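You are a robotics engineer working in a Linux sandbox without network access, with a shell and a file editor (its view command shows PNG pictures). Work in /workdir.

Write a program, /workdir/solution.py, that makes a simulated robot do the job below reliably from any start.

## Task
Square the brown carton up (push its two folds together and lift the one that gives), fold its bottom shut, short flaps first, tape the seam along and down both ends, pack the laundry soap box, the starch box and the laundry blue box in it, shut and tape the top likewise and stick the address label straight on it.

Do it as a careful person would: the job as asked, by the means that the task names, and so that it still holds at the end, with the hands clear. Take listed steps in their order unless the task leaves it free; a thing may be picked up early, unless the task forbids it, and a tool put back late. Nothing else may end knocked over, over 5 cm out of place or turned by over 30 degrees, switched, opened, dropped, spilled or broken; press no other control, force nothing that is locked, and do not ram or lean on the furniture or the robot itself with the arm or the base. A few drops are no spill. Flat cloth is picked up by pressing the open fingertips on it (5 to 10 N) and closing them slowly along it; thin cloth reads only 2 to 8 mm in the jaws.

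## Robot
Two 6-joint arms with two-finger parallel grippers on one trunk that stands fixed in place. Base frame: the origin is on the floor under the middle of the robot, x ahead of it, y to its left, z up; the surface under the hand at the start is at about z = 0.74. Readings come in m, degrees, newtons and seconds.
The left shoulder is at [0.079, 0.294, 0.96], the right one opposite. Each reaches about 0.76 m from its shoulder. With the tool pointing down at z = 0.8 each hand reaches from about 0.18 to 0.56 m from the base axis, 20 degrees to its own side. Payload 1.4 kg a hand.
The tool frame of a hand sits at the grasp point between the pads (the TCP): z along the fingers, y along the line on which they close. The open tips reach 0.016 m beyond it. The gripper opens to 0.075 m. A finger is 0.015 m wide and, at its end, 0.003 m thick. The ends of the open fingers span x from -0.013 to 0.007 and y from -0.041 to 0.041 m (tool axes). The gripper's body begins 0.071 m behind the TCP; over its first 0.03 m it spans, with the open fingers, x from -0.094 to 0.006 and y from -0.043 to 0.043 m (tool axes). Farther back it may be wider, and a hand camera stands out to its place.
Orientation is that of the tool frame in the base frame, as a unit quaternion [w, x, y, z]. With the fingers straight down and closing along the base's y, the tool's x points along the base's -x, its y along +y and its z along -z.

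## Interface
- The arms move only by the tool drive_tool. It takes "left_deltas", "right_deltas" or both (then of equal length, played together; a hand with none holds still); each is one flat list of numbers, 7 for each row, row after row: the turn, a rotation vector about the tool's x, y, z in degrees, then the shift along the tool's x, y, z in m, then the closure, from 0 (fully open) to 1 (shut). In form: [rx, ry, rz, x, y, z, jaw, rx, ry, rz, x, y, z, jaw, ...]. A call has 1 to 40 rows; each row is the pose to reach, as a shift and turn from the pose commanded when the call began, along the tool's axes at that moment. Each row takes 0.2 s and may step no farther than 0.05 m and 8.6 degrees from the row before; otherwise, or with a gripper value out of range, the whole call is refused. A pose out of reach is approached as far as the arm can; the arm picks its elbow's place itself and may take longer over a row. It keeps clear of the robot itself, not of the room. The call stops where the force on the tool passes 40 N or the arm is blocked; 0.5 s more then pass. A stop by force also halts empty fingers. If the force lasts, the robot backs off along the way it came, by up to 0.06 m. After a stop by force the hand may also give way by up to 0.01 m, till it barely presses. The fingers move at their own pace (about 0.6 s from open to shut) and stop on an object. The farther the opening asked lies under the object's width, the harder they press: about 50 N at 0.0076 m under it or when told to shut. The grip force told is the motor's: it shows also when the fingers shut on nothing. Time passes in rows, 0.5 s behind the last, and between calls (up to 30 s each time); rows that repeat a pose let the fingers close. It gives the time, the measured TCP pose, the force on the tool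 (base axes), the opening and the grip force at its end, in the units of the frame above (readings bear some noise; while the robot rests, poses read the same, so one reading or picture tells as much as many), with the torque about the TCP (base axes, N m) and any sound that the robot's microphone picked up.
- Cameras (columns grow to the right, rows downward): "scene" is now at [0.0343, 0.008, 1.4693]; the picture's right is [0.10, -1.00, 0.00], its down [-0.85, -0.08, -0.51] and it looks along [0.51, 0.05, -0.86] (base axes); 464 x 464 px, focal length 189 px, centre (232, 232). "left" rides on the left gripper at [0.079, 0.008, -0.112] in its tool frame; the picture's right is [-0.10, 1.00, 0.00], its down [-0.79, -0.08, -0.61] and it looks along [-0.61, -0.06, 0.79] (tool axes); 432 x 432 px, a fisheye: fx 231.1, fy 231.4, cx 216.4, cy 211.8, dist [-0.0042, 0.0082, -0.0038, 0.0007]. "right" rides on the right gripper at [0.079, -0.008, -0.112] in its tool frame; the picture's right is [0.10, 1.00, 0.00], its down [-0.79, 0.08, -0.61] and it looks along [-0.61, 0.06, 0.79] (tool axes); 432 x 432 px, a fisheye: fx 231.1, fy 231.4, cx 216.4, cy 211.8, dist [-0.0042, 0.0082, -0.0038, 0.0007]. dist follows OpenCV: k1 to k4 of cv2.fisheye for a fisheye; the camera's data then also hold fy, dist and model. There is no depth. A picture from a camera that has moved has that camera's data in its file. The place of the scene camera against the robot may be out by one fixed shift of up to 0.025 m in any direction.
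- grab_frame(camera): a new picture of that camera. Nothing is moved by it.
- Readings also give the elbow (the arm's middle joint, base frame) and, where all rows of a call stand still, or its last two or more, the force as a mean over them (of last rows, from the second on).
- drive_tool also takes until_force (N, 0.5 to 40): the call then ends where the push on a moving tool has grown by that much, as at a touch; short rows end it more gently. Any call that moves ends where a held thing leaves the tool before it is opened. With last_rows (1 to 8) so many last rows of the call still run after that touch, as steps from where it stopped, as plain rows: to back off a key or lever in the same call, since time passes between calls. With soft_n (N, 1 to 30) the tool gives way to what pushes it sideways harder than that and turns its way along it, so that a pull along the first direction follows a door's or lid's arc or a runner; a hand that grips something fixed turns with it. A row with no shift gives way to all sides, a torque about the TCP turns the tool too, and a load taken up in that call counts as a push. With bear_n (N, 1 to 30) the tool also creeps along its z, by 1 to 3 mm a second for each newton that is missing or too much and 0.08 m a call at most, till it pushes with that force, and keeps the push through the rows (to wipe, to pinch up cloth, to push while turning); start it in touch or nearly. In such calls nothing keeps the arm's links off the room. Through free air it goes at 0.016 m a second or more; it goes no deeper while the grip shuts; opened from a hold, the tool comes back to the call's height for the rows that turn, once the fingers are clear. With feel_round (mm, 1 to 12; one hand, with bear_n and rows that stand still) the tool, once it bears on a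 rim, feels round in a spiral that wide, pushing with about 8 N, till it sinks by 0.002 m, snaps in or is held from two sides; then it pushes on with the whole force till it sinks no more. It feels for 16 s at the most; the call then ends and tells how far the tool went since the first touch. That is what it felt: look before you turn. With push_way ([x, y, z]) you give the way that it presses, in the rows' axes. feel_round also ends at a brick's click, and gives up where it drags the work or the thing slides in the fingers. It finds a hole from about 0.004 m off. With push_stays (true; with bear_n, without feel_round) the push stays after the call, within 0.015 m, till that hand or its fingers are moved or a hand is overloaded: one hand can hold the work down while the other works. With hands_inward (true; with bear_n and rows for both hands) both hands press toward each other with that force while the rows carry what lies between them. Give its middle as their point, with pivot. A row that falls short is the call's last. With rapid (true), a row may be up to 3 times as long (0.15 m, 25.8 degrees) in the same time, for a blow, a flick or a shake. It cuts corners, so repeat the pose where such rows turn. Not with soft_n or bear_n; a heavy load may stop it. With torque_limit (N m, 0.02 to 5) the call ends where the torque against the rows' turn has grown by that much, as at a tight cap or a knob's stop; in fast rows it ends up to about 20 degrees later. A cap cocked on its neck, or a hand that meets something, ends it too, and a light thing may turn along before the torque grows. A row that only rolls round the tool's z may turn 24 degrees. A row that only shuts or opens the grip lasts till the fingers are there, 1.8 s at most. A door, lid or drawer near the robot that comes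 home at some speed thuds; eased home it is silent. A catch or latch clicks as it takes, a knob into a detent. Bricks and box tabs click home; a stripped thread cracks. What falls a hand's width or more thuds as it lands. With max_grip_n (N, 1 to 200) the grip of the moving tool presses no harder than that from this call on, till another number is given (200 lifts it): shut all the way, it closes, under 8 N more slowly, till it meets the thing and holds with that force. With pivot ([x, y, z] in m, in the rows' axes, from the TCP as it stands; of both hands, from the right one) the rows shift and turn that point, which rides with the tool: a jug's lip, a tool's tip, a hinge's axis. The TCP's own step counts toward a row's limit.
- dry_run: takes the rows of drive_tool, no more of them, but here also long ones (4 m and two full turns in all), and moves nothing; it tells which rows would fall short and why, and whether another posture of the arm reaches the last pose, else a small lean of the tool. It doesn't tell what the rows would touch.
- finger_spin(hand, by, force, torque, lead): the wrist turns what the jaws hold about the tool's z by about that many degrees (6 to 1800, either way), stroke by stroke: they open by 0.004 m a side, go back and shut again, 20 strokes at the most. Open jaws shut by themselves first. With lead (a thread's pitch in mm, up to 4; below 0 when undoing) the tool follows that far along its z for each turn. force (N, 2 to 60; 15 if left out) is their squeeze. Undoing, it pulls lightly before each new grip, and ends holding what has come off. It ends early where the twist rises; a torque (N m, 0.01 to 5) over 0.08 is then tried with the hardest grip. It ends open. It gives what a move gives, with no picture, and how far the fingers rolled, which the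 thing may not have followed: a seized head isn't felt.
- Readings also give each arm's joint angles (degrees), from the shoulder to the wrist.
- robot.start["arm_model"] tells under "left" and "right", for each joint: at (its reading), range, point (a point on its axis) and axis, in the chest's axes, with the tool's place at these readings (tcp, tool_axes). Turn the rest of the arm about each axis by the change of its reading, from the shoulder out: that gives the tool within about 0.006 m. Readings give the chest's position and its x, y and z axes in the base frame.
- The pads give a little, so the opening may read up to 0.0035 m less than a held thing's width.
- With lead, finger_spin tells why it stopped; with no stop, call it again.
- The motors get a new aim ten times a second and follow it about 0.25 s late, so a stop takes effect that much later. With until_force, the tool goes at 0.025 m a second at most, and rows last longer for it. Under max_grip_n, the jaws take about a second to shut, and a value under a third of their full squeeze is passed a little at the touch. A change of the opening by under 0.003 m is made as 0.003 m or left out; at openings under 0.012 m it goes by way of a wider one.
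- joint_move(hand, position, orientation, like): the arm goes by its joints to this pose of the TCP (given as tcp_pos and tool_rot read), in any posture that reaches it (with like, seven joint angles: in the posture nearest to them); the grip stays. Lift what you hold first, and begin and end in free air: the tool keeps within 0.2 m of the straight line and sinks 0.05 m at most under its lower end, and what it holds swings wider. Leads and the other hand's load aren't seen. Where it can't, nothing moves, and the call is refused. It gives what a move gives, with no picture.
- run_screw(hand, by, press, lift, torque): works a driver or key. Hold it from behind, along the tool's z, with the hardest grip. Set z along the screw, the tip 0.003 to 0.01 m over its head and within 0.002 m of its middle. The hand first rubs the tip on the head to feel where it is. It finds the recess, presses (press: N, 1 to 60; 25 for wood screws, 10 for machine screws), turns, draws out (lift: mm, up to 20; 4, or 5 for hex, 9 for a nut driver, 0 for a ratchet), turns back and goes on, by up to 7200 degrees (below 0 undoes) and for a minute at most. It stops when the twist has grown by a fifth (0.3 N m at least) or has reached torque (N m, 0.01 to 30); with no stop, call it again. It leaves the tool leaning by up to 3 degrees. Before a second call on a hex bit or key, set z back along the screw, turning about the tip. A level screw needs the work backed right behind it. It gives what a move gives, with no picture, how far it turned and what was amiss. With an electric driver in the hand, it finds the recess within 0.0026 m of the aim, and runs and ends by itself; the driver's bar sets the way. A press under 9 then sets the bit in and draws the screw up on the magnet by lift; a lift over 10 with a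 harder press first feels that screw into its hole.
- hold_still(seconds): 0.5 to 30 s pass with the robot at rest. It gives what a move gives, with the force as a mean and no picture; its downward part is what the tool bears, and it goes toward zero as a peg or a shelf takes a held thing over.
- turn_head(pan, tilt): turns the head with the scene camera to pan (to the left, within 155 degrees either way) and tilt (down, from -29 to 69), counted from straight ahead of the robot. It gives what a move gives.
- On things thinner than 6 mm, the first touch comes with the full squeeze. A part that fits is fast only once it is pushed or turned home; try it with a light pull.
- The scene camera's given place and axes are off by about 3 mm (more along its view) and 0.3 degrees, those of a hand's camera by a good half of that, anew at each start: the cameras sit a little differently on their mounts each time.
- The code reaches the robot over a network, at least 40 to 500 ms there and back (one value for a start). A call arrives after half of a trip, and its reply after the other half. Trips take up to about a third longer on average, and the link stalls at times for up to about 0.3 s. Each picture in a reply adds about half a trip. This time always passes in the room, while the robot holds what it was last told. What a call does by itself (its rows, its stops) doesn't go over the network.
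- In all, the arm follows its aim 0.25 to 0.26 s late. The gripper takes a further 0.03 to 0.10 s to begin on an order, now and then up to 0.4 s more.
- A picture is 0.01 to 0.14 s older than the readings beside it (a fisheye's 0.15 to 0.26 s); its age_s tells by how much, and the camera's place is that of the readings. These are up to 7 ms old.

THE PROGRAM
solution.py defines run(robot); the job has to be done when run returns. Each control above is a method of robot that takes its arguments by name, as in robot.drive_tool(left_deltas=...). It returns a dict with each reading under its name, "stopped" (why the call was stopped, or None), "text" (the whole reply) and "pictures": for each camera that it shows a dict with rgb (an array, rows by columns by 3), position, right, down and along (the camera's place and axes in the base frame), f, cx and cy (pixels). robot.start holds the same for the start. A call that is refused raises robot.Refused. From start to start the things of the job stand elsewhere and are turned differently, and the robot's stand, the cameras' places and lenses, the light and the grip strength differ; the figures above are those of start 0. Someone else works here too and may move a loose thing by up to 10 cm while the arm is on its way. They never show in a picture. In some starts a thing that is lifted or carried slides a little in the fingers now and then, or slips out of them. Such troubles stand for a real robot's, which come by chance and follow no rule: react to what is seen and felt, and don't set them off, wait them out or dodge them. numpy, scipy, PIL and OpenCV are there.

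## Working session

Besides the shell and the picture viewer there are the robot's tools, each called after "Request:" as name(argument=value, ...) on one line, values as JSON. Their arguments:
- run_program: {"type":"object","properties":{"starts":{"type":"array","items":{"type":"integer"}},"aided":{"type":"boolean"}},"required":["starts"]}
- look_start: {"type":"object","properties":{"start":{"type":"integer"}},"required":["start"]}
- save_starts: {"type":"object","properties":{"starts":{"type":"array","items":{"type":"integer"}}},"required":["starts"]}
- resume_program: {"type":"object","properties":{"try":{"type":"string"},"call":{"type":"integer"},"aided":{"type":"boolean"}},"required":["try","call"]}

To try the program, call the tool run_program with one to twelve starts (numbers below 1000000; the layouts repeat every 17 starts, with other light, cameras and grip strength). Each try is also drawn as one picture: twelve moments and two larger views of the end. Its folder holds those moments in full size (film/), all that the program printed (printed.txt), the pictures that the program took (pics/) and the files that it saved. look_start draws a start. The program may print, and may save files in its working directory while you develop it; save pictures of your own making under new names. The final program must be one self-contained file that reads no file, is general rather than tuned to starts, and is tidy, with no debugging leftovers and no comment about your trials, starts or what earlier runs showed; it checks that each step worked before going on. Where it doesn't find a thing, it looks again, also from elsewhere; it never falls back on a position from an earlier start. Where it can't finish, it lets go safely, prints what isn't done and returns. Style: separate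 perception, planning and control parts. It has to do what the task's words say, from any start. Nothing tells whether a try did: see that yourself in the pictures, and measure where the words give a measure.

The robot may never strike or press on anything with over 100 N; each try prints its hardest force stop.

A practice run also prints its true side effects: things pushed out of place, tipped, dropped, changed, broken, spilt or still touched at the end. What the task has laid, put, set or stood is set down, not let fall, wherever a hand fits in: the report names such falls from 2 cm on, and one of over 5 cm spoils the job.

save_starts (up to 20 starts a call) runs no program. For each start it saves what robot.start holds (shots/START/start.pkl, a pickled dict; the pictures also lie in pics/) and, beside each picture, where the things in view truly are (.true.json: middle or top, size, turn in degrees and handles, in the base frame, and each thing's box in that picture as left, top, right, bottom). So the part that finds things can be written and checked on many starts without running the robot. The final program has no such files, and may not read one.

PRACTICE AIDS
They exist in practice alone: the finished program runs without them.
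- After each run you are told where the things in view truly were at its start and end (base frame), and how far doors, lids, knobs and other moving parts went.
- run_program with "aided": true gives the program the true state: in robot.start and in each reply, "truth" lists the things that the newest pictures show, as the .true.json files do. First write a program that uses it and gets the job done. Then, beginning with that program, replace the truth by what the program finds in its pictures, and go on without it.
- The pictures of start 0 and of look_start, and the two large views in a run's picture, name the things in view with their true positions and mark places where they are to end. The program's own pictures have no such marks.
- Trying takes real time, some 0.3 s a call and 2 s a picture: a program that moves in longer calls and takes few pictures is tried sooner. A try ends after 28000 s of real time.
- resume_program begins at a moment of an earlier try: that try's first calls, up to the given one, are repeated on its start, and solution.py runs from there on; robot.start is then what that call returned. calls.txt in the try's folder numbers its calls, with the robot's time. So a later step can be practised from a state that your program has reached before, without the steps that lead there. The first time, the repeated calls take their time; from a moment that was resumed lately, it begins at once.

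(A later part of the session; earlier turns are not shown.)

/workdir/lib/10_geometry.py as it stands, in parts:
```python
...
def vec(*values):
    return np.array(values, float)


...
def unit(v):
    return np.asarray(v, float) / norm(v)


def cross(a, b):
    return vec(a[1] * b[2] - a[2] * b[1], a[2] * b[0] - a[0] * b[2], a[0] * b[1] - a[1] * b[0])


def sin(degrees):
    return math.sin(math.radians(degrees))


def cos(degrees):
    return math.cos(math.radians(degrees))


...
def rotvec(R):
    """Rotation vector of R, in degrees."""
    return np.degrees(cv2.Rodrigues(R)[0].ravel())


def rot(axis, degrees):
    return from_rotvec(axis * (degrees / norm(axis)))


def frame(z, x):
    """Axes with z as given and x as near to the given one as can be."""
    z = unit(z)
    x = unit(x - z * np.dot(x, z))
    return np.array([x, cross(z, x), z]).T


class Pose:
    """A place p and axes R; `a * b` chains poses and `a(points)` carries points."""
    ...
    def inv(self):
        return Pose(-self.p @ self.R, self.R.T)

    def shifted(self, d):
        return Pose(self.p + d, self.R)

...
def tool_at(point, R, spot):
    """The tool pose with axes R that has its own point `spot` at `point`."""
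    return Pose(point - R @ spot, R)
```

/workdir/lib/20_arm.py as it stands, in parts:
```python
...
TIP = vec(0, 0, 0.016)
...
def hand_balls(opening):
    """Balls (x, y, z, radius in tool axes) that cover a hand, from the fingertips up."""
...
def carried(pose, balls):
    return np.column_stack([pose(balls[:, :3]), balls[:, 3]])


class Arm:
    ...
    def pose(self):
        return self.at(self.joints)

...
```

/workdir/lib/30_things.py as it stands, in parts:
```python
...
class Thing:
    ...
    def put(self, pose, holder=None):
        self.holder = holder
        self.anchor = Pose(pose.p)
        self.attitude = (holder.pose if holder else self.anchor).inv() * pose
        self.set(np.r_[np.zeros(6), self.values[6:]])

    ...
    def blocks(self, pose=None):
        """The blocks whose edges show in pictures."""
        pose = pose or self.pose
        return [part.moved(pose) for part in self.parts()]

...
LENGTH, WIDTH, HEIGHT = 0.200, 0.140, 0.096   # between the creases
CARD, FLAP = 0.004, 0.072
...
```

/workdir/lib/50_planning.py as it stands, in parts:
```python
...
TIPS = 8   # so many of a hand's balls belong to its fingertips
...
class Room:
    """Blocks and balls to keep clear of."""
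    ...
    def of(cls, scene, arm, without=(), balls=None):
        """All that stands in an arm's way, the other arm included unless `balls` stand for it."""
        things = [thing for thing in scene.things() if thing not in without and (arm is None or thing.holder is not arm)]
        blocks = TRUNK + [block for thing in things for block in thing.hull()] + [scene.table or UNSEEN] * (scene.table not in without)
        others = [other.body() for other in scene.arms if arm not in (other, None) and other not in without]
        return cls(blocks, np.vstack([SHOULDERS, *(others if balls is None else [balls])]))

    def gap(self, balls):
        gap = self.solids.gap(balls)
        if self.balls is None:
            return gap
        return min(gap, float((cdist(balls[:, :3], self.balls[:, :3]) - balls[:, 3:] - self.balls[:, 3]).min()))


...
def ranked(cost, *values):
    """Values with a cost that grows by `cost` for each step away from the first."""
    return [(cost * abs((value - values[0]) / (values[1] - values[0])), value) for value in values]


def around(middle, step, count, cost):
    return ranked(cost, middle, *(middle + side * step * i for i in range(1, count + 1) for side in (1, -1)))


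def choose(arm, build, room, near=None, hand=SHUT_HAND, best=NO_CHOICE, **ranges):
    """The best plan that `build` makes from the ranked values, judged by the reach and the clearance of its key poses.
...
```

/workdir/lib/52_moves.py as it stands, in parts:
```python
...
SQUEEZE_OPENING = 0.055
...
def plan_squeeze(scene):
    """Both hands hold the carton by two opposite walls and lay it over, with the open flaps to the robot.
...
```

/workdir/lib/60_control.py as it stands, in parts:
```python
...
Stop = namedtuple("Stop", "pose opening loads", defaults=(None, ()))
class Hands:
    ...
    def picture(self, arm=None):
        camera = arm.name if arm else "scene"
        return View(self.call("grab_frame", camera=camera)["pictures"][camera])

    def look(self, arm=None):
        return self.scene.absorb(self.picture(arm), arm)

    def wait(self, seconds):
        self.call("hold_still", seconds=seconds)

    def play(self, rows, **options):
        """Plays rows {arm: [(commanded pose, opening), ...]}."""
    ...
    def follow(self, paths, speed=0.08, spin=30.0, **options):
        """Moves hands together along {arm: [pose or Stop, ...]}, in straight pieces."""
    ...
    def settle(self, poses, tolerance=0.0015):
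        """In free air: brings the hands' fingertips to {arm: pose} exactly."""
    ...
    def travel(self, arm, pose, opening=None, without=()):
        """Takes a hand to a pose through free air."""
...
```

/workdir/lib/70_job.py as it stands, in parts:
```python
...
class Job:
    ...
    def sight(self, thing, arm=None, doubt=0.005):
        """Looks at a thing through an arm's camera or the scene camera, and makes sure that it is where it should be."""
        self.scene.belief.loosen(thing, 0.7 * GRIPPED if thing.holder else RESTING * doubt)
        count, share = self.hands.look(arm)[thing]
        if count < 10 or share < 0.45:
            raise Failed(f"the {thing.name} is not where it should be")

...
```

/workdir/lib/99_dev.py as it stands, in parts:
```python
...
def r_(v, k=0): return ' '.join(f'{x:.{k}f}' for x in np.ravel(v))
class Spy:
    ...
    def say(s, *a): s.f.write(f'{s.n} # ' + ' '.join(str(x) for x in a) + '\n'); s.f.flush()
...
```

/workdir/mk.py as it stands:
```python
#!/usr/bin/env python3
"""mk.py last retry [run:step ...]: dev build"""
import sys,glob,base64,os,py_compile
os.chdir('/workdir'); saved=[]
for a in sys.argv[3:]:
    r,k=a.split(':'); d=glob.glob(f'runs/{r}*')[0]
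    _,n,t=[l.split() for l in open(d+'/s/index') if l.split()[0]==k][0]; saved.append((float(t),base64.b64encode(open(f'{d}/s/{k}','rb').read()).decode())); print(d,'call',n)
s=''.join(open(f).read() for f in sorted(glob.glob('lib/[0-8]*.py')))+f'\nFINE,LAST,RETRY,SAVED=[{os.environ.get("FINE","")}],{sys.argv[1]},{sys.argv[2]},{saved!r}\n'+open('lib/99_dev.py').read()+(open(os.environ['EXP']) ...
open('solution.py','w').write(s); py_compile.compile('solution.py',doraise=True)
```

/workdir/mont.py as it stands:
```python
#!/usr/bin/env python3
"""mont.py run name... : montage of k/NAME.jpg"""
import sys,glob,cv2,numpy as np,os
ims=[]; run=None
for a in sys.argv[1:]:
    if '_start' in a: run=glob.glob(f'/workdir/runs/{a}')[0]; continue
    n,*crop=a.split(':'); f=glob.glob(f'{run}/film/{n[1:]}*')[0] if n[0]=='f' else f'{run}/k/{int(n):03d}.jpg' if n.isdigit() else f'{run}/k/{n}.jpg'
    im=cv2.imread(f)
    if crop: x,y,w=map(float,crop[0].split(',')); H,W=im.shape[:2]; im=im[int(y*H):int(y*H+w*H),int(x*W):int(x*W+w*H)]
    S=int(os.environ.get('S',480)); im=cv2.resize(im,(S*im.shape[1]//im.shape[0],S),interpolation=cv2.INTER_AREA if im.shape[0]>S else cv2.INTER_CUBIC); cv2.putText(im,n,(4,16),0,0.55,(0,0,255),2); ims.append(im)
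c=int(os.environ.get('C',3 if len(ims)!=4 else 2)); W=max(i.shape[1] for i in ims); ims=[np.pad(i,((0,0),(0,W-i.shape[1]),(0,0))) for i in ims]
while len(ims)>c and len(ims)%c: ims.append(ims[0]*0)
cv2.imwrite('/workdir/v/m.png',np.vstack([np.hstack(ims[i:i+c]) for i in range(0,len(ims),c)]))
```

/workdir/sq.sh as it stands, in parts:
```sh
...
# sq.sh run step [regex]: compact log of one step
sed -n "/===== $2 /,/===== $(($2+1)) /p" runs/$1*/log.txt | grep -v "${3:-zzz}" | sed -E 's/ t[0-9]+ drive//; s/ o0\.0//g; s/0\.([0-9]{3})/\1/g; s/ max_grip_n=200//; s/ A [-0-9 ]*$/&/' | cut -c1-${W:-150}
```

```bash
cd /workdir; sed -n 1,42p exp/common.py | cut -c1-240; grep -n "turn(S" exp/e*.py | cut -c1-250; grep -h -i -E "turn|par" runs/00[6-9]_start0/log.txt runs/01[0-5]_start0/log.txt 2>/dev/null | cut -c1-200 | head -8
```

```text
def cal0(A):
    A.error['left'].values=vec(0.0154, 0.0009, 0.0015, 0.8532, 0.297, -0.2147, 0.1644, -0.3613, 0.1609, 2.7239, 0.0795, -1.0374, -0.0002, -0.0006, 0.0009, 0.0169, -0.1254, 0.1074)
    A.error['right'].values=vec(-0.0036, 0.0001, 0.0029, 0.3732, 0.0603, -0.8316, -0.6367, 0.028, 0.1129, -0.7261, -1.6167, 3.1362, -0.0014, 0.0019, 0.0027, 0.2626, 0.1264, 0.1504)
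def tube(S):
    T=S.truth; l,r=vec(*T['brown carton left wall']['centre']),vec(*T['brown carton right wall']['centre'])
    return (l+r)/2, unit(l-r), vec(*T['brown carton back wall']['axis'])
def hold(h,c,u,phi,a,cam,d=0.104):
    f=unit(np.cross(u,Z)); s=SIDE[h]
    dd=np.cos(np.radians(phi))*f-np.sin(np.radians(phi))*Z
    z=np.cos(np.radians(a))*dd-s*np.sin(np.radians(a))*u
    R=frame(z,-cam*s*u)
    return Pose(c+s*(d+0.007)*u-0.016*z,R)
def turn(S,A,c0,u,h0,h1,c1=None,F=7,off=0*Z,par=None,opening=0.055):
    par=par or {'left':(58,-1,35),'right':(45,1,10)}
    c1=vec(*(c0 if c1 is None else c1)[:2],0.74+h1); jaw=jaw_for(opening)
    H=lambda h,c,phi,out=0: hold(h,c,u,phi+par[h][2],*par[h][:2],d=0.104+out)
    P=lambda h,c,phi: pressing(h,H(h,c,phi),-SIDE[h]*F*u)
    path=[]
    for t in np.linspace(0,1,10):
        a=np.radians(90*t); c=c0+(c1-c0)*t; c[2]=0.74+h0*np.cos(a)+h1*np.sin(a)+0.02
        path.append((c+rot(u,90*t)@off,90*t))
    path.append((c1+rot(u,90)@off,90))
    S.say('margins',[[int(reach_margin(h,P(h,*s))) for s in path] for h in HANDS])
    for h in HANDS: A.travel(h,H(h,c0+off,0,0.025),room(S)+[Block(Pose(c0,frame(Z,u)),(0.21,2*h1,2*h0))],jaw); A.rest(h)
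    for h in HANDS: A.look(h)
    A.follow({h:[H(h,c0+off,0),P(h,c0+off,0)] for h in HANDS},speed=0.04); S.say(S.angles(),tube(S))
    A.look('scene')
    A.follow({h:[P(h,*s) for s in path[:-1]] for h in HANDS},speed=0.08,spin=25); A.look('scene'); S.say(S.angles(),tube(S))
    A.follow({h:[P(h,*path[-1])] for h in HANDS},speed=0.04,spin=25); S.say(S.angles(),tube(S))
    A.follow({h:[H(h,*path[-1]),H(h,*path[-1],0.025),H(h,path[-1][0]+0.04*Z,70,0.05)] for h in HANDS},speed=0.08); A.look('scene'); S.say(S.angles(),tube(S))
def room(S,skip=()):
    B=[Block(Pose((0.6,0,0.64)),(0.7,2,0.2)),Block(Pose((0,0,1.0)),(0.1,0.1,1.2)),Block(Pose((0,0,0.7)),(0.33,0.8,0.32)),Block(Pose((0.72,-0.18,0.87)),(0.16,0.44,0.27))]
    for n,t in S.truth.items():
        if 'size' in t and 'centre' in t and 'carton' not in n and 'leaflet' not in n and n not in skip: B.append(Block(Pose(t['centre'],rot(Z,t['yaw'])),t['size']))
    return B
ROLLER=vec(0.141,-0.050,0)
GRIP=Pose((-0.05,-0.0235,-0.002),rot(Z,3)@rot(Y,-30)@DOWN)
def gun_pose(centre,lean,travel=Y):
    R=rot(np.cross(Z,travel),lean)@np.column_stack([-Z,-travel,np.cross(Z,travel)])
    return Pose(centre-R@ROLLER,R)*GRIP
def take_gun(S,A,K):
    t=S.truth['blue tape gun']; G=K['gun']=Pose(t['centre'],rot(Z,t['yaw']))*GRIP
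exp/e11.py:14:    turn(S,A,c,u,0.074,0.119,off=0.01*Z)
exp/e12.py:4:    pinch_turn(S,A,'right',vec(*t['pivot']),u,0.12,vec(0.41,-0.18))
139 turn_head {'pan': 0, 'tilt': 50} t=151.5 stop=None
142 turn_head {'pan': -20, 'tilt': 55} t=154.7 stop=None
145 turn_head {'pan': 20, 'tilt': 55} t=157.9 stop=None
148 turn_head {'pan': 0, 'tilt': 65} t=160.9 stop=None
```

```bash
cd /workdir; cat > exp/x4.py <<'EOF'
def experiment(job):
    scene, hands, carton = job.scene, job.hands, job.scene.carton
    way, choices = plan_squeeze(scene)
    at = {choice.arm: choice.plan for choice in choices}
    for arm in scene.arms:
        hands.travel(arm, at[arm](way[0], 0.03), SQUEEZE_OPENING)
        job.sight(carton, arm, 0.008)
    for F in (7, 12):
        P = carton.pose
        hands.settle({arm: at[arm](P, 0.012) for arm in at}, 0.002)
        def held(arm, pose):
            tip = at[arm](pose)(TIP)
            return Stop(at[arm](pose), loads=[(F * unit(at[arm](pose, -0.01)(TIP) - tip) + 0.4 * Z, tip)])
        def tell():
            for arm in at: hands.look(arm)
            T = SPY.truth
            SPY.say(*(r_(1000 * P.inv()(arm.pose(TIP))) + ' rot ' + r_(rotvec(arm.pose.R @ at[arm](P).R.T)) + ' |' for arm in at), [T[f'brown carton {w} wall']['centre'] for w in ('left', 'right')])
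        hands.follow({arm: [at[arm](P), held(arm, P)] for arm in at}, speed=0.04); tell()
        for up in (0.01, 0.025):
            hands.follow({arm: [held(arm, P.shifted(up * Z))] for arm in at}); tell()
        hands.follow({arm: [held(arm, P), at[arm](P), at[arm](P, 0.03)] for arm in at}, speed=0.05)
        job.sight(carton, scene.left, 0.008)
EOF
EXP=exp/x4.py ./mk.py 8 0 076_start0:8
```

```text
runs/076_start0 call 192
```

Request:
resume_program(try="076_start0", call=192, aided=true)

```text
start 0: the program ran to its end; ended at 397 s after 29 calls; force stops 0; side effects: none; picture: runs/078_start0/film.png
truly, at the start (base frame, m): brown carton middle [0.445, -0.088, 0.742], turned -88.0 degrees; laundry soap box middle [0.358, 0.17, 0.755], turned -145.0 degrees; brown carton inside top [0.403, -0.09, 0.813], turned -88.0 degrees; starch box middle [0.535, 0.088, 0.758], turned -168.0 degrees; laundry blue box middle [0.346, 0.267, 0.757], turned 44.0 degrees; address label middle [0.499, 0.217, 0.815], turned -71.0 degrees; brown carton left bottom flap middle [0.364, -0.061, 0.748], turned to 0.0 degrees (shut 90.0, open 0.0); label feeder middle [0.523, 0.225, 0.777], turned -71.0 degrees; brown carton front bottom flap middle [0.361, -0.092, 0.742], turned to 0.0 degrees (shut 90.0, open 0.0); brown carton left wall middle [0.444, -0.058, 0.748], turned to 2.0 degrees (shut 90.0, open 0.0); brown carton back bottom flap middle [0.366, -0.231, 0.751], turned to 0.0 degrees (shut 90.0, open 0.0); brown carton back wall middle [0.45, -0.228, 0.751], turned to 178.0 degrees (shut 90.0, open 0.0); brown carton left top flap middle [0.524, -0.055, 0.748], turned to 0.0 degrees (shut 90.0, open 0.0); brown carton front top flap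 middle [0.529, -0.085, 0.742], turned to 0.0 degrees (shut 90.0, open 0.0); brown carton back top flap middle [0.534, -0.225, 0.751], turned to 0.0 degrees (shut 90.0, open 0.0)
truly, at the end (base frame, m): brown carton middle [0.382, -0.195, 0.859], turned -49.0 degrees; laundry soap box middle [0.358, 0.17, 0.755], turned -145.0 degrees; brown carton inside top [0.436, -0.148, 0.901], turned -49.0 degrees; starch box middle [0.535, 0.088, 0.758], turned -168.0 degrees; laundry blue box middle [0.346, 0.267, 0.757], turned 44.0 degrees; address label middle [0.499, 0.217, 0.815], turned -71.0 degrees; brown carton left wall middle [0.371, -0.072, 0.859], turned to 88.3 degrees (shut 90.0, open 0.0); brown carton right wall middle [0.504, -0.226, 0.859], turned to 88.3 degrees (shut 90.0, open 0.0); brown carton right bottom flap middle [0.481, -0.198, 0.903], turned to 89.8 degrees (shut 90.0, open 0.0); brown carton left bottom flap middle [0.393, -0.1, 0.903], turned to 89.8 degrees (shut 90.0, open 0.0); brown carton left top flap middle [0.371, -0.072, 0.779], turned to 0.0 degrees (shut 90.0, open 0.0); brown carton right top flap middle [0.504, -0.226, 0.779], turned to -0.0 degrees (shut 90.0, open 0.0); brown carton front bottom flap middle [0.408, -0.172, 0.914], turned to 78.5 degrees (shut 90.0, open 0.0); brown carton back bottom flap middle [0.466, -0.127, 0.907], turned to 90.1 degrees (shut 90.0, open 0.0); brown carton back wall middle [0.493, -0.103, 0.859], turned to 91.7 degrees (shut 90.0, open 0.0); brown carton front top flap middle [0.382, -0.195, 0.775], turned to 0.2 degrees (shut 90.0, open 0.0)
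truly, parts that move: brown carton left bottom flap turns from 90 (shut) to 0 (open) degrees: 0 at the start, 0 to 90 on the way, 89.8 at the end; brown carton front bottom flap turns from 90 (shut) to 0 (open) degrees: 0 at the start, 0 to 78.6 on the way, 78.5 at the end; brown carton left wall turns from 90 (shut) to 0 (open) degrees: 2 at the start, 2 to 88.4 on the way, 88.3 at the end; brown carton back bottom flap turns from 90 (shut) to 0 (open) degrees: 0 at the start, 0 to 90.3 on the way, 90.1 at the end; brown carton back wall turns from 90 (shut) to 0 (open) degrees: 178 at the start, 91.6 to 178 on the way, 91.7 at the end; brown carton left top flap turns from 90 (shut) to 0 (open) degrees: 0 at the start, 0 to 0 on the way, 0 at the end; brown carton front top flap turns from 90 (shut) to 0 (open) degrees: 0 at the start, 0 to 1 on the way, 0.2 at the end; brown carton back top flap turns from 90 (shut) to 0 (open) degrees: 0 at the start, 0 to 0.9 on the way, 0.9 at the end
```

```bash
cd /workdir; grep -v look runs/078_start0/log.txt | sed -E 's/ t[0-9]+ drive//; s/0\.([0-9]{3})/\1/g' | cut -c1-170; ls runs/078_start0/k/*.jpg | tr '\n' ' ' | sed 's#runs/078_start0/k/##g'
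```

```text
192 # state off 0015
192 # plan_squeeze left c4.5 inward=65 dip=45 camera=1 right c3.0 inward=35 dip=15 camera=-1 (1s)
193 L22 L[326 -046 874 F -0 -0 -2 o54.9] sq88 B90,90,90,79 T0,?,0,1 @366 -201 859 y-54 t90
195 R13 R[504 -285 854 F 2 -2 -1 o54.9] T0,1,0,1
197 L3 R3 L[334 -057 879 F -1 -1 2 o54.9] R[489 -265 852 F 2 -2 -1 o54.9] 
198 L6 R6 L[342 -071 882 F -5 7 -1 o54.9] R[482 -253 855 F 4 -5 -2 o54.9] T0,1,0,0 @368 -199 859 y-53 t90
200 # 104 -2 -3 rot -1 -0 -1 | -110 0 -1 rot -0 -0 -0 | [[365, -076, 859], [488, -238, 859]]
201 L2 R2 L[342 -069 889 F -5 6 -2 o54.9] R[482 -251 863 F 5 -6 -2 o54.9] @371 -197 862 y-52 t90
203 # 105 -3 -9 rot -0 0 -1 | -107 0 -7 rot -0 -0 0 | [[365, -074, 865], [492, -233, 859]]
204 L3 R3 L[343 -068 904 F -5 6 -2 o54.9] R[483 -251 881 F 6 -6 -1 o54.9] @372 -196 876 y-51 t90
206 # 104 -2 -25 rot -0 0 -1 | -107 2 -24 rot 0 -0 -0 | [[365, -073, 0.88], [493, -232, 873]]
207 L11 R11 L[325 -041 876 F 0 -1 -2 o54.9] R[501 -277 860 F -2 2 0 o54.9] B90,90,90,78 @371 -196 859 y-52 t90
209 L3 R3 L[334 -058 880 F -0 1 -0 o54.9] R[492 -263 855 F -1 0 0 o54.9] 
210 L2 L[333 -058 877 F 1 1 0 o54.9] 
211 L8 R8 L[340 -071 882 F -7 11 1 o54.9] R[484 -249 855 F 8 -9 -1 o54.9] @374 -197 859 y-51 t90
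213 # 108 0 -2 rot -1 -1 0 | -107 -0 1 rot -0 -1 0 | [[366, -074, 0.86], [495, -232, 859]]
214 L2 R2 L[341 -072 889 F -8 10 -3 o54.9] R[485 -248 864 F 7 -7 0 o54.9] @375 -197 863 y-50 t90
216 # 108 -0 -8 rot 0 -0 0 | -108 1 -7 rot -0 -0 0 | [[366, -074, 866], [497, -0.23, 861]]
217 L3 R3 L[341 -071 905 F -8 11 -2 o54.9] R[485 -247 879 F 10 -12 -1 o54.9] T0,1,0,1 @377 -195 872 y-50 t90
219 # 107 -1 -24 rot 0 -0 -0 | -107 2 -22 rot -0 -0 0 | [[368, -072, 875], [499, -228, 869]]
220 L12 R12 L[323 -044 876 F 1 -1 -2 o54.9] R[504 -273 860 F -2 3 2 o54.9] T0,1,0,0 @382 -195 859 y-49 t90
194.jpg 196.jpg 199.jpg 200.jpg 202.jpg 203.jpg 205.jpg 206.jpg 208.jpg 212.jpg 213.jpg 215.jpg 216.jpg 218.jpg 219.jpg 221.jpg 
```

```bash
cd /workdir; ./mont.py 078_start0 199 205 218 200 206 219
```

```text
(no output)
```

View /workdir/v/m.png

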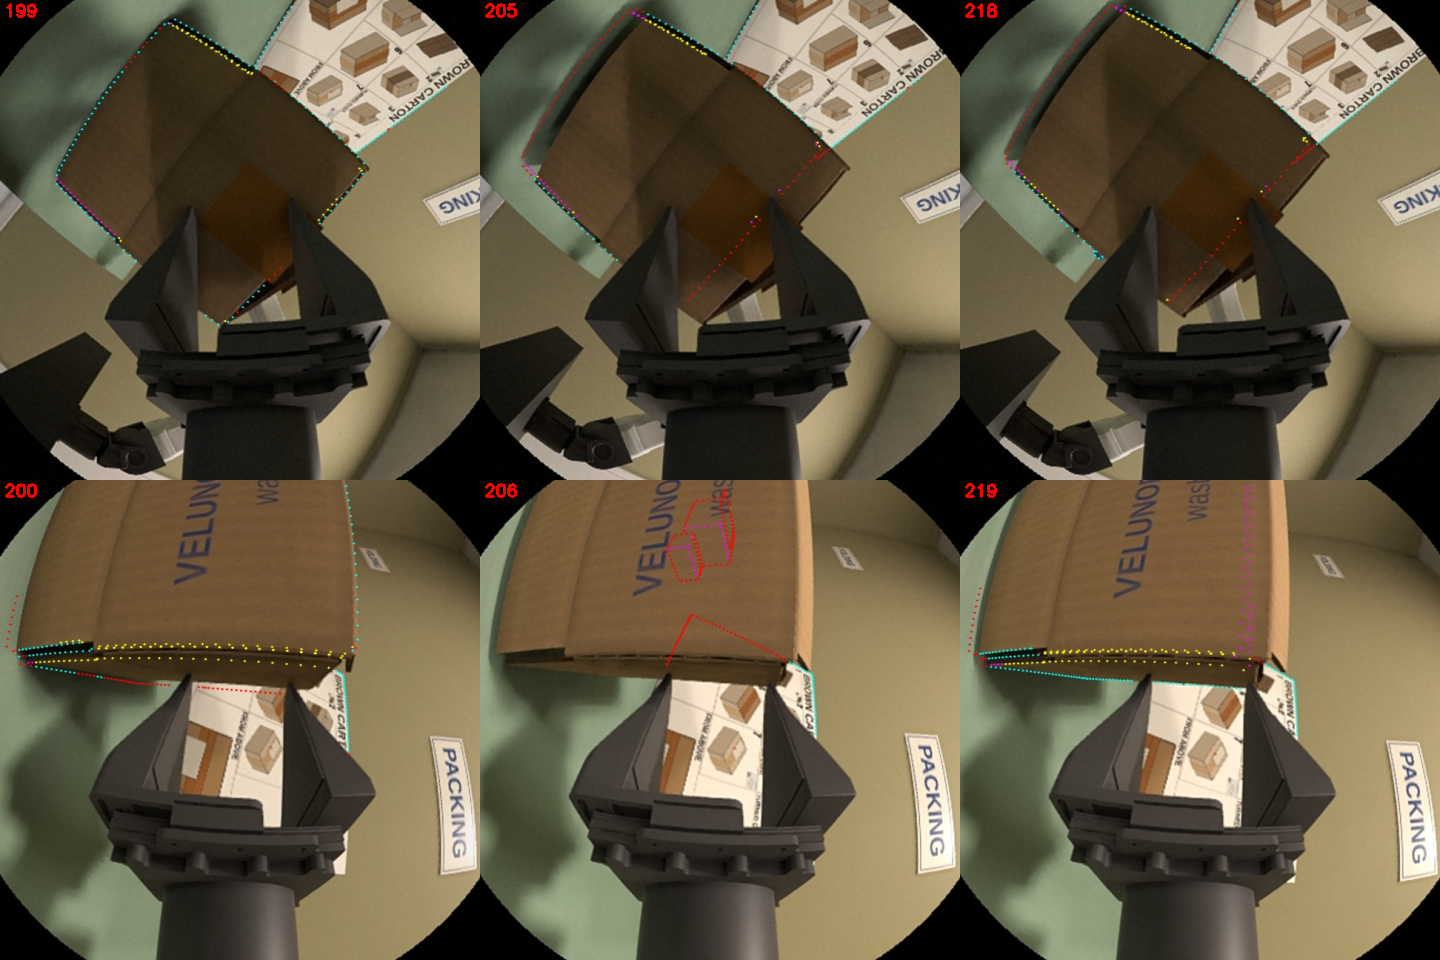

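```bash
cd /workdir; cat > exp/x4.py <<'EOF'
def experiment(job):
    scene, hands, carton = job.scene, job.hands, job.scene.carton
    way, choices = plan_squeeze(scene)
    at = {choice.arm: choice.plan for choice in choices}
    for arm in scene.arms:
        hands.travel(arm, at[arm](way[0], 0.03), SQUEEZE_OPENING)
        job.sight(carton, arm, 0.008)
    for F in (4, 7, 12):
        P = carton.pose
        hands.settle({arm: at[arm](P, 0.012) for arm in at}, 0.002)
        hands.picture()
        def held(arm, pose):
            tip = at[arm](pose)(TIP)
            return Stop(at[arm](pose), loads=[(F * unit(at[arm](pose, -0.01)(TIP) - tip) + 0.4 * Z, tip)])
        def tell(w):
            T = SPY.truth
            SPY.say(F, w, f't{SPY.time:.1f}', *(r_(1000 * P.inv()(arm.pose(TIP))) + ' |' for arm in at), [r_(1000 * np.array(T[f'brown carton {w} wall']['centre'])) for w in ('left', 'right')], r_(1000 * np.array(T['brown carton']['centre'])), T['brown carton']['tilt'])
        hands.follow({arm: [at[arm](P), held(arm, P)] for arm in at}, speed=0.04); tell('touch')
        hands.follow({arm: [held(arm, P.shifted(0.02 * Z))] for arm in at}); tell('up')
        for k in range(2):
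            hands.wait(2); tell('wait')
        hands.follow({arm: [held(arm, P), at[arm](P), at[arm](P, 0.03)] for arm in at}, speed=0.05)
        job.sight(carton, scene.left, 0.008)
EOF
EXP=exp/x4.py ./mk.py 8 0 076_start0:8
```

```text
runs/076_start0 call 192
```

Request:
resume_program(try="076_start0", call=192, aided=true)

```text
start 0: the program ran to its end; ended at 414 s after 30 calls; force stops 0; side effects: none; picture: runs/079_start0/film.png
truly, at the start (base frame, m): brown carton middle [0.445, -0.088, 0.742], turned -88.0 degrees; laundry soap box middle [0.358, 0.17, 0.755], turned -145.0 degrees; brown carton inside top [0.403, -0.09, 0.813], turned -88.0 degrees; starch box middle [0.535, 0.088, 0.758], turned -168.0 degrees; laundry blue box middle [0.346, 0.267, 0.757], turned 44.0 degrees; address label middle [0.499, 0.217, 0.815], turned -71.0 degrees; brown carton left bottom flap middle [0.364, -0.061, 0.748], turned to 0.0 degrees (shut 90.0, open 0.0); label feeder middle [0.523, 0.225, 0.777], turned -71.0 degrees; brown carton front bottom flap middle [0.361, -0.092, 0.742], turned to 0.0 degrees (shut 90.0, open 0.0); brown carton left wall middle [0.444, -0.058, 0.748], turned to 2.0 degrees (shut 90.0, open 0.0); brown carton back bottom flap middle [0.366, -0.231, 0.751], turned to 0.0 degrees (shut 90.0, open 0.0); brown carton back wall middle [0.45, -0.228, 0.751], turned to 178.0 degrees (shut 90.0, open 0.0); brown carton left top flap middle [0.524, -0.055, 0.748], turned to 0.0 degrees (shut 90.0, open 0.0); brown carton front top flap middle [0.529, -0.085, 0.742], turned to 0.0 degrees (shut 90.0, open 0.0); brown carton back top flap middle [0.534, -0.225, 0.751], turned to 0.0 degrees (shut 90.0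, open 0.0)
truly, at the end (base frame, m): brown carton middle [0.383, -0.197, 0.859], turned -49.0 degrees; laundry soap box middle [0.358, 0.17, 0.755], turned -145.0 degrees; brown carton inside top [0.437, -0.15, 0.901], turned -49.0 degrees; starch box middle [0.535, 0.088, 0.758], turned -168.0 degrees; laundry blue box middle [0.346, 0.267, 0.757], turned 44.0 degrees; address label middle [0.499, 0.217, 0.815], turned -71.0 degrees; brown carton left wall middle [0.371, -0.075, 0.859], turned to 88.3 degrees (shut 90.0, open 0.0); brown carton right wall middle [0.505, -0.228, 0.859], turned to 88.3 degrees (shut 90.0, open 0.0); brown carton right bottom flap middle [0.482, -0.201, 0.903], turned to 89.7 degrees (shut 90.0, open 0.0); brown carton left top flap middle [0.371, -0.075, 0.779], turned to 0.0 degrees (shut 90.0, open 0.0); brown carton left bottom flap middle [0.394, -0.102, 0.903], turned to 89.7 degrees (shut 90.0, open 0.0); brown carton right top flap middle [0.505, -0.228, 0.779], turned to -0.0 degrees (shut 90.0, open 0.0); brown carton front bottom flap middle [0.409, -0.174, 0.914], turned to 78.4 degrees (shut 90.0, open 0.0); brown carton back bottom flap middle [0.466, -0.129, 0.907], turned to 90.0 degrees (shut 90.0, open 0.0); brown carton back wall middle [0.493, -0.106, 0.859], turned to 91.7 degrees (shut 90.0, open 0.0); brown carton front top flap middle [0.383, -0.197, 0.775], turned to 0.5 degrees (shut 90.0, open 0.0)
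truly, parts that move: brown carton left bottom flap turns from 90 (shut) to 0 (open) degrees: 0 at the start, 0 to 90 on the way, 89.7 at the end; brown carton front bottom flap turns from 90 (shut) to 0 (open) degrees: 0 at the start, 0 to 78.6 on the way, 78.4 at the end; brown carton left wall turns from 90 (shut) to 0 (open) degrees: 2 at the start, 2 to 88.4 on the way, 88.3 at the end; brown carton back bottom flap turns from 90 (shut) to 0 (open) degrees: 0 at the start, 0 to 90.3 on the way, 90 at the end; brown carton back wall turns from 90 (shut) to 0 (open) degrees: 178 at the start, 91.6 to 178 on the way, 91.7 at the end; brown carton left top flap turns from 90 (shut) to 0 (open) degrees: 0 at the start, 0 to 0 on the way, 0 at the end; brown carton front top flap turns from 90 (shut) to 0 (open) degrees: 0 at the start, 0 to 1 on the way, 0.5 at the end; brown carton back top flap turns from 90 (shut) to 0 (open) degrees: 0 at the start, 0 to 1 on the way, 1 at the end
```

```bash
cd /workdir; grep '#' runs/079_start0/log.txt | cut -c1-170
```

```text
192 # state off 0.0015
192 # plan_squeeze left c4.5 inward=65 dip=45 camera=1 right c3.0 inward=35 dip=15 camera=-1 (1s)
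199 # 4 touch t373.5 104 -2 -3 | -109 1 -2 | ['365 -77 859', '488 -239 859'] 368 -200 859 90
200 # 4 up t374.8 105 -2 -19 | -108 -0 -20 | ['364 -75 875', '491 -235 869'] 370 -198 872 90
201 # 4 wait t377.6 105 -2 -20 | -108 -0 -20 | ['365 -75 875', '491 -234 870'] 370 -198 872 90
202 # 4 wait t380.3 105 -2 -20 | -108 -0 -20 | ['365 -75 876', '491 -234 870'] 370 -198 872 90
208 # 7 touch t388.5 104 -3 -5 | -108 2 -1 | ['367 -77 859', '498 -233 859'] 376 -200 859 90
209 # 7 up t389.8 105 -2 -23 | -107 1 -19 | ['366 -75 876', '500 -229 872'] 378 -198 874 90
210 # 7 wait t392.5 105 -1 -23 | -107 1 -20 | ['366 -75 876', '500 -228 872'] 378 -198 874 90
211 # 7 wait t395.3 105 -1 -23 | -107 1 -20 | ['366 -75 877', '500 -228 872'] 378 -198 874 90
217 # 12 touch t403.8 102 -2 -4 | -108 0 -0 | ['368 -76 859', '498 -233 859'] 376 -199 859 90
218 # 12 up t405.2 103 -1 -22 | -106 -0 -20 | ['368 -74 864', '499 -230 859'] 377 -197 861 90
219 # 12 wait t407.9 103 -1 -22 | -106 -0 -19 | ['368 -74 864', '499 -230 859'] 377 -197 862 90
220 # 12 wait t410.6 103 -2 -22 | -107 -0 -19 | ['368 -75 865', '499 -230 859'] 378 -197 862 90
```

```bash
cd /workdir; cat > exp/x4.py <<'EOF'
def experiment(job):
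    scene, hands, carton = job.scene, job.hands, job.scene.carton
    way, choices = plan_squeeze(scene)
    at = {choice.arm: choice.plan for choice in choices}
    for arm in scene.arms:
        hands.travel(arm, at[arm](way[0], 0.03), SQUEEZE_OPENING)
        job.sight(carton, arm, 0.008)
    for F, speed, jaw, mode in ((12, 0.015, 0.055, 0), (12, 0.2, 0.055, 0), (4, 0.015, 0.055, 0), (4, 0.2, 0.055, 0), (3, 0.08, 0.055, 0), (12, 0.08, 0, 0), (5, 0.08, 0, 0), (12, 0.08, 0.03, 0), (5, 0.08, 0.055, 1), (12, 0.08, 0.055, 1)):
        P = carton.pose.shifted(-0.008 * Z)
        hands.follow({arm: [Stop(at[arm](P, 0.012), jaw)] for arm in at})
        hands.settle({arm: at[arm](P, 0.012) for arm in at}, 0.002)
        hands.picture()
        def held(arm, pose, F=F):
            tip = at[arm](pose)(TIP)
            return Stop(at[arm](pose), loads=[(F * unit(at[arm](pose, -0.01)(TIP) - tip) + 0.4 * Z, tip)])
        def tell(w):
            T = SPY.truth
            SPY.say(F, speed, jaw, mode, w, *(r_(1000 * P.inv()(arm.pose(TIP))) + ' |' for arm in at), [round(1000 * T[f'brown carton {w} wall']['centre'][2]) - 859 for w in ('left', 'right')], T['brown carton']['tilt'])
        if mode:
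            hands.follow({arm: [held(arm, P, 2)] for arm in at}, speed=0.04)
            hands.play({arm: [(hands.aim[arm].shifted(up * Z), jaw) for up in [0] * 8 + [0.01, 0.02, 0.03, 0.03]] for arm in at}, bear_n=F, hands_inward=True); tell('up')
            hands.play({arm: [(hands.aim[arm].shifted(-up * Z), jaw) for up in [0.01, 0.02, 0.03, 0.03]] for arm in at}, bear_n=F, hands_inward=True); tell('down')
            for arm in at: hands.aim[arm] = arm.reading
            hands.follow({arm: [at[arm](P, 0.04)] for arm in at}, speed=0.05)
        else:
            hands.follow({arm: [at[arm](P), held(arm, P)] for arm in at}, speed=0.04)
            hands.follow({arm: [held(arm, P.shifted(0.03 * Z))] for arm in at}, speed=speed); tell('up')
            hands.follow({arm: [held(arm, P.shifted(0.02 * Z))] for arm in at}, speed=speed); tell('down')
            hands.follow({arm: [held(arm, P), at[arm](P), at[arm](P, 0.03)] for arm in at}, speed=0.05)
        job.sight(carton, scene.left, 0.008)
EOF
EXP=exp/x4.py ./mk.py 8 0 076_start0:8
```

```text
runs/076_start0 call 192
```

Request:
resume_program(try="076_start0", call=192, aided=true)

```text
start 0: the program ran to its end; ended at 488 s after 86 calls; force stops 0; side effects: none; picture: runs/080_start0/film.png
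truly, at the start (base frame, m): brown carton middle [0.445, -0.088, 0.742], turned -88.0 degrees; laundry soap box middle [0.358, 0.17, 0.755], turned -145.0 degrees; brown carton inside top [0.403, -0.09, 0.813], turned -88.0 degrees; starch box middle [0.535, 0.088, 0.758], turned -168.0 degrees; laundry blue box middle [0.346, 0.267, 0.757], turned 44.0 degrees; address label middle [0.499, 0.217, 0.815], turned -71.0 degrees; brown carton left bottom flap middle [0.364, -0.061, 0.748], turned to 0.0 degrees (shut 90.0, open 0.0); label feeder middle [0.523, 0.225, 0.777], turned -71.0 degrees; brown carton front bottom flap middle [0.361, -0.092, 0.742], turned to 0.0 degrees (shut 90.0, open 0.0); brown carton left wall middle [0.444, -0.058, 0.748], turned to 2.0 degrees (shut 90.0, open 0.0); brown carton back bottom flap middle [0.366, -0.231, 0.751], turned to 0.0 degrees (shut 90.0, open 0.0); brown carton back wall middle [0.45, -0.228, 0.751], turned to 178.0 degrees (shut 90.0, open 0.0); brown carton left top flap middle [0.524, -0.055, 0.748], turned to 0.0 degrees (shut 90.0, open 0.0); brown carton front top flap middle [0.529, -0.085, 0.742], turned to 0.0 degrees (shut 90.0, open 0.0); brown carton back top flap middle [0.534, -0.225, 0.751], turned to 0.0 degrees (shut 90.0, open 0.0)
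truly, at the end (base frame, m): brown carton middle [0.426, -0.164, 0.859], turned -39.0 degrees; laundry soap box middle [0.358, 0.17, 0.755], turned -145.0 degrees; brown carton inside top [0.472, -0.108, 0.901], turned -39.0 degrees; starch box middle [0.535, 0.088, 0.758], turned -168.0 degrees; address label middle [0.499, 0.217, 0.815], turned -71.0 degrees; brown carton left wall middle [0.395, -0.045, 0.859], turned to 88.2 degrees (shut 90.0, open 0.0); brown carton right wall middle [0.552, -0.174, 0.859], turned to 88.2 degrees (shut 90.0, open 0.0); brown carton right top flap middle [0.552, -0.174, 0.779], turned to -0.0 degrees (shut 90.0, open 0.0); brown carton left bottom flap middle [0.422, -0.069, 0.903], turned to 89.6 degrees (shut 90.0, open 0.0); brown carton left top flap middle [0.395, -0.045, 0.779], turned to 0.0 degrees (shut 90.0, open 0.0); brown carton right bottom flap middle [0.525, -0.151, 0.903], turned to 89.7 degrees (shut 90.0, open 0.0); brown carton front bottom flap middle [0.448, -0.137, 0.914], turned to 78.2 degrees (shut 90.0, open 0.0); brown carton back bottom flap middle [0.498, -0.083, 0.907], turned to 89.7 degrees (shut 90.0, open 0.0); brown carton front top flap middle [0.426, -0.164, 0.775], turned to -0.5 degrees (shut 90.0, open 0.0); brown carton back wall middle [0.52, -0.056, 0.859], turned to 91.8 degrees (shut 90.0, open 0.0); brown carton back top flap middle [0.52, -0.056, 0.775], turned to 1.1 degrees (shut 90.0, open 0.0)
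truly, parts that move: brown carton left bottom flap turns from 90 (shut) to 0 (open) degrees: 0 at the start, 0 to 90 on the way, 89.6 at the end; brown carton front bottom flap turns from 90 (shut) to 0 (open) degrees: 0 at the start, 0 to 78.6 on the way, 78.2 at the end; brown carton left wall turns from 90 (shut) to 0 (open) degrees: 2 at the start, 2 to 88.4 on the way, 88.2 at the end; brown carton back bottom flap turns from 90 (shut) to 0 (open) degrees: 0 at the start, 0 to 90.3 on the way, 89.7 at the end; brown carton back wall turns from 90 (shut) to 0 (open) degrees: 178 at the start, 91.6 to 178 on the way, 91.8 at the end; brown carton left top flap turns from 90 (shut) to 0 (open) degrees: 0 at the start, 0 to 0 on the way, 0 at the end; brown carton front top flap turns from 90 (shut) to 0 (open) degrees: 0 at the start, -0.9 to 1 on the way, -0.5 at the end; brown carton back top flap turns from 90 (shut) to 0 (open) degrees: 0 at the start, 0 to 1.5 on the way, 1.1 at the end
```

```bash
cd /workdir; grep -E '#|!!' runs/080_start0/log.txt | cut -c1-330
```

```text
192 # state off 0.0015
192 # plan_squeeze left c4.5 inward=65 dip=45 camera=1 right c3.0 inward=35 dip=15 camera=-1 (1s)
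201 # 12 0.015 0.055 0 up 103 -2 -32 | -107 1 -30 | [26, 23] 90
202 # 12 0.015 0.055 0 down 104 -2 -23 | -106 1 -24 | [2, 1] 89
211 # 12 0.2 0.055 0 up 105 -1 -34 | -105 1 -29 | [26, 21] 90
212 # 12 0.2 0.055 0 down 105 -2 -25 | -105 1 -22 | [19, 14] 90
219 # 4 0.015 0.055 0 up 106 -0 -29 | -107 0 -27 | [25, 19] 90
220 # 4 0.015 0.055 0 down 106 -0 -20 | -107 0 -21 | [17, 9] 90
226 # 4 0.2 0.055 0 up 105 -1 -30 | -108 0 -30 | [2, 0] 90
227 # 4 0.2 0.055 0 down 104 -0 -26 | -109 1 -24 | [0, 0] 90
233 # 3 0.08 0.055 0 up 106 0 -29 | -107 -1 -27 | [6, 0] 90
234 # 3 0.08 0.055 0 down 106 1 -22 | -107 -0 -22 | [0, 0] 90
241 # 12 0.08 0 0 up 103 -1 -35 | -106 0 -24 | [30, 9] 90
242 # 12 0.08 0 0 down 103 -1 -27 | -106 0 -19 | [22, 4] 90
248 # 5 0.08 0 0 up 105 0 -29 | -108 1 -28 | [25, 3] 93
249 # 5 0.08 0 0 down 105 -0 -22 | -108 1 -23 | [19, 2] 92
256 # 12 0.08 0.03 0 up 102 -2 -33 | -108 3 -25 | [29, 23] 90
257 # 12 0.08 0.03 0 down 104 -1 -23 | -106 2 -17 | [5, 0] 90
265 # 5 0.08 0.055 1 up 107 4 -22 | -105 -1 -27 | [0, 0] 90
266 # 5 0.08 0.055 1 down 107 7 9 | -104 -0 -2 | [0, 1] 90
275 # 12 0.08 0.055 1 up 103 9 -23 | -106 3 -32 | [4, 0] 90
276 # 12 0.08 0.055 1 down 104 13 13 | -104 5 -24 | [4, 0] 90
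```

```bash
cd /workdir; cat > exp/x4.py <<'EOF'
def experiment(job):
    scene, hands, carton = job.scene, job.hands, job.scene.carton
    def plan(arm, jaw, inwards, twists):
        outward = arm.side * carton.pose.x * np.sign(carton.pose.x[1]); ahead = cross(arm.side * outward, Z); start = carton.pose
        walls = Room(carton.blocks())
        def build(inward, dip, camera, twist):
            z = cos(inward) * (cos(dip) * ahead - sin(dip) * Z) - sin(inward) * outward
            R = rot(z, twist) @ frame(z, camera * outward)
            spots = [TIP + vec(x, y * (jaw / 2 + t), 0) for x in (-0.007, 0.007) for y in (-1, 1) for t in (0, 0.003)]
            lead = min((R @ s) @ outward for s in spots)
            spot = np.mean([s for s in spots if (R @ s) @ outward < lead + 0.0005], axis=0)
            def at(pose, out=0.0): return pose * Pose(R=start.R.T) * tool_at(outward * (LENGTH / 2 + CARD + out), R, spot)
            if walls.gap(carried(at(start), hand_balls(jaw)[TIPS:])) < 0.002: return None, ()
            return at, [at(start, 0.025), at(start), at(start.shifted(0.03 * Z))]
        c = choose(arm, build, Room.of(scene, arm, (carton, *scene.arms)), hand=hand_balls(jaw), inward=ranked(0.7, *inwards), dip=around(15, 15, 5, 0.5), camera=ranked(0, 1, -1), twist=ranked(0.0, *twists))
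        SPY.say(arm.name, c.cost, c.values); return c.plan
    for jaw, inwards, twists in ((0.055, (85, 75, 65, 55, 45), (0, 180)), (0.075, (60, 50, 70, 40), (90, -90)), (0.0, (60, 50, 70, 40), (90, -90))):
        at = {arm: plan(arm, jaw, inwards, twists) for arm in scene.arms}
        if None in at.values(): continue
        for arm in scene.arms:
            hands.travel(arm, at[arm](carton.pose, 0.03), jaw)
            job.sight(carton, arm, 0.008)
        for F in (6, 12):
            P = carton.pose
            hands.settle({arm: at[arm](P, 0.012) for arm in at}, 0.002)
            hands.picture()
            def held(arm, pose, F=F):
                tip = at[arm](pose)(TIP)
                return Stop(at[arm](pose), loads=[(F * unit(at[arm](pose, -0.01)(TIP) - tip) + 0.4 * Z, tip)])
            hands.follow({arm: [at[arm](P), held(arm, P)] for arm in at}, speed=0.04); out = []
            for up in (0.025, 0.012, 0.025, 0.012, 0.025):
                hands.follow({arm: [held(arm, P.shifted(up * Z))] for arm in at}); T = SPY.truth
                out.append(r_([1000 * (arm.pose(TIP) - at[arm](P)(TIP))[2] for arm in at]) + ' > ' + r_([1000 * T[f'brown carton {w} wall']['centre'][2] - 859 for w in ('left', 'right')]) + f" t{T['brown carton']['tilt']:.0f}")
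            SPY.say(jaw, F, ' | '.join(out)); hands.look(scene.right)
            hands.follow({arm: [held(arm, P), at[arm](P), at[arm](P, 0.03)] for arm in at}, speed=0.05)
            scene.put(carton, P, 0.01); job.sight(carton, scene.left, 0.008)
        hands.follow({arm: [at[arm](P, 0.05)] for arm in at})
EOF
EXP=exp/x4.py ./mk.py 8 0 076_start0:8
```

```text
runs/076_start0 call 192
```

Request:
resume_program(try="076_start0", call=192, aided=true)

```text
start 0: the program ran to its end; ended at 443 s after 58 calls; force stops 0; side effects: none; picture: runs/081_start0/film.png
truly, at the start (base frame, m): brown carton middle [0.445, -0.088, 0.742], turned -88.0 degrees; laundry soap box middle [0.358, 0.17, 0.755], turned -145.0 degrees; brown carton inside top [0.403, -0.09, 0.813], turned -88.0 degrees; starch box middle [0.535, 0.088, 0.758], turned -168.0 degrees; laundry blue box middle [0.346, 0.267, 0.757], turned 44.0 degrees; address label middle [0.499, 0.217, 0.815], turned -71.0 degrees; brown carton left bottom flap middle [0.364, -0.061, 0.748], turned to 0.0 degrees (shut 90.0, open 0.0); label feeder middle [0.523, 0.225, 0.777], turned -71.0 degrees; brown carton front bottom flap middle [0.361, -0.092, 0.742], turned to 0.0 degrees (shut 90.0, open 0.0); brown carton left wall middle [0.444, -0.058, 0.748], turned to 2.0 degrees (shut 90.0, open 0.0); brown carton back bottom flap middle [0.366, -0.231, 0.751], turned to 0.0 degrees (shut 90.0, open 0.0); brown carton back wall middle [0.45, -0.228, 0.751], turned to 178.0 degrees (shut 90.0, open 0.0); brown carton left top flap middle [0.524, -0.055, 0.748], turned to 0.0 degrees (shut 90.0, open 0.0); brown carton front top flap middle [0.529, -0.085, 0.742], turned to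 0.0 degrees (shut 90.0, open 0.0); brown carton back top flap middle [0.534, -0.225, 0.751], turned to 0.0 degrees (shut 90.0, open 0.0)
truly, at the end (base frame, m): brown carton middle [0.359, -0.199, 0.859], turned -50.0 degrees; laundry soap box middle [0.358, 0.17, 0.755], turned -145.0 degrees; brown carton inside top [0.415, -0.153, 0.901], turned -50.0 degrees; starch box middle [0.535, 0.088, 0.758], turned -168.0 degrees; laundry blue box middle [0.346, 0.267, 0.757], turned 44.0 degrees; address label middle [0.499, 0.217, 0.815], turned -71.0 degrees; brown carton right wall middle [0.481, -0.233, 0.859], turned to 88.3 degrees (shut 90.0, open 0.0); brown carton left wall middle [0.351, -0.076, 0.859], turned to 88.3 degrees (shut 90.0, open 0.0); brown carton left top flap middle [0.351, -0.076, 0.779], turned to 0.0 degrees (shut 90.0, open 0.0); brown carton right bottom flap middle [0.459, -0.205, 0.903], turned to 89.7 degrees (shut 90.0, open 0.0); brown carton left bottom flap middle [0.373, -0.104, 0.903], turned to 89.7 degrees (shut 90.0, open 0.0); brown carton right top flap middle [0.481, -0.233, 0.779], turned to -0.0 degrees (shut 90.0, open 0.0); brown carton back bottom flap middle [0.445, -0.133, 0.907], turned to 89.9 degrees (shut 90.0, open 0.0); brown carton front bottom flap middle [0.386, -0.176, 0.914], turned to 78.4 degrees (shut 90.0, open 0.0); brown carton back wall middle [0.472, -0.11, 0.859], turned to 91.7 degrees (shut 90.0, open 0.0); brown carton front top flap middle [0.36, -0.198, 0.775], turned to 0.9 degrees (shut 90.0, open 0.0)
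truly, parts that move: brown carton left bottom flap turns from 90 (shut) to 0 (open) degrees: 0 at the start, 0 to 90 on the way, 89.7 at the end; brown carton front bottom flap turns from 90 (shut) to 0 (open) degrees: 0 at the start, 0 to 78.6 on the way, 78.4 at the end; brown carton left wall turns from 90 (shut) to 0 (open) degrees: 2 at the start, 2 to 88.4 on the way, 88.3 at the end; brown carton back bottom flap turns from 90 (shut) to 0 (open) degrees: 0 at the start, 0 to 90.3 on the way, 89.9 at the end; brown carton back wall turns from 90 (shut) to 0 (open) degrees: 178 at the start, 91.6 to 178 on the way, 91.7 at the end; brown carton left top flap turns from 90 (shut) to 0 (open) degrees: 0 at the start, 0 to 0 on the way, 0 at the end; brown carton front top flap turns from 90 (shut) to 0 (open) degrees: 0 at the start, 0 to 1 on the way, 0.9 at the end; brown carton back top flap turns from 90 (shut) to 0 (open) degrees: 0 at the start, 0 to 0.8 on the way, 0.7 at the end
```

```bash
cd /workdir; grep -E '#|!!' runs/081_start0/log.txt | cut -c1-230
```

```text
192 # state off 0.0015
192 # left 2.0286340743144846 {'inward': 65, 'dip': 30, 'camera': -1, 'twist': 180}
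192 # right 45.0 None
192 # left 2.5 {'inward': 60, 'dip': 90, 'camera': 1, 'twist': 90}
192 # right 1.9 {'inward': 40, 'dip': 30, 'camera': 1, 'twist': -90}
205 # 0.075 6 33 25 > 23 24 t90 | 19 16 > 11 15 t90 | 32 24 > 22 23 t90 | 19 15 > 10 14 t90 | 32 25 > 22 23 t90
217 # 0.075 12 35 24 > 28 24 t90 | 22 14 > 15 14 t90 | 35 23 > 28 23 t90 | 22 14 > 15 14 t90 | 36 23 > 29 23 t90
221 # left 2.0 {'inward': 60, 'dip': 75, 'camera': 1, 'twist': 90}
221 # right 1.9 {'inward': 40, 'dip': 30, 'camera': 1, 'twist': 90}
234 # 0.0 6 27 26 > 14 22 t96 | 16 16 > 8 13 t97 | 28 26 > 15 22 t99 | 16 17 > 8 14 t97 | 27 26 > 16 22 t98
246 # 0.0 12 29 24 > 18 22 t90 | 16 14 > 7 13 t90 | 28 24 > 18 22 t90 | 15 14 > 7 13 t90 | 28 24 > 18 22 t90
```

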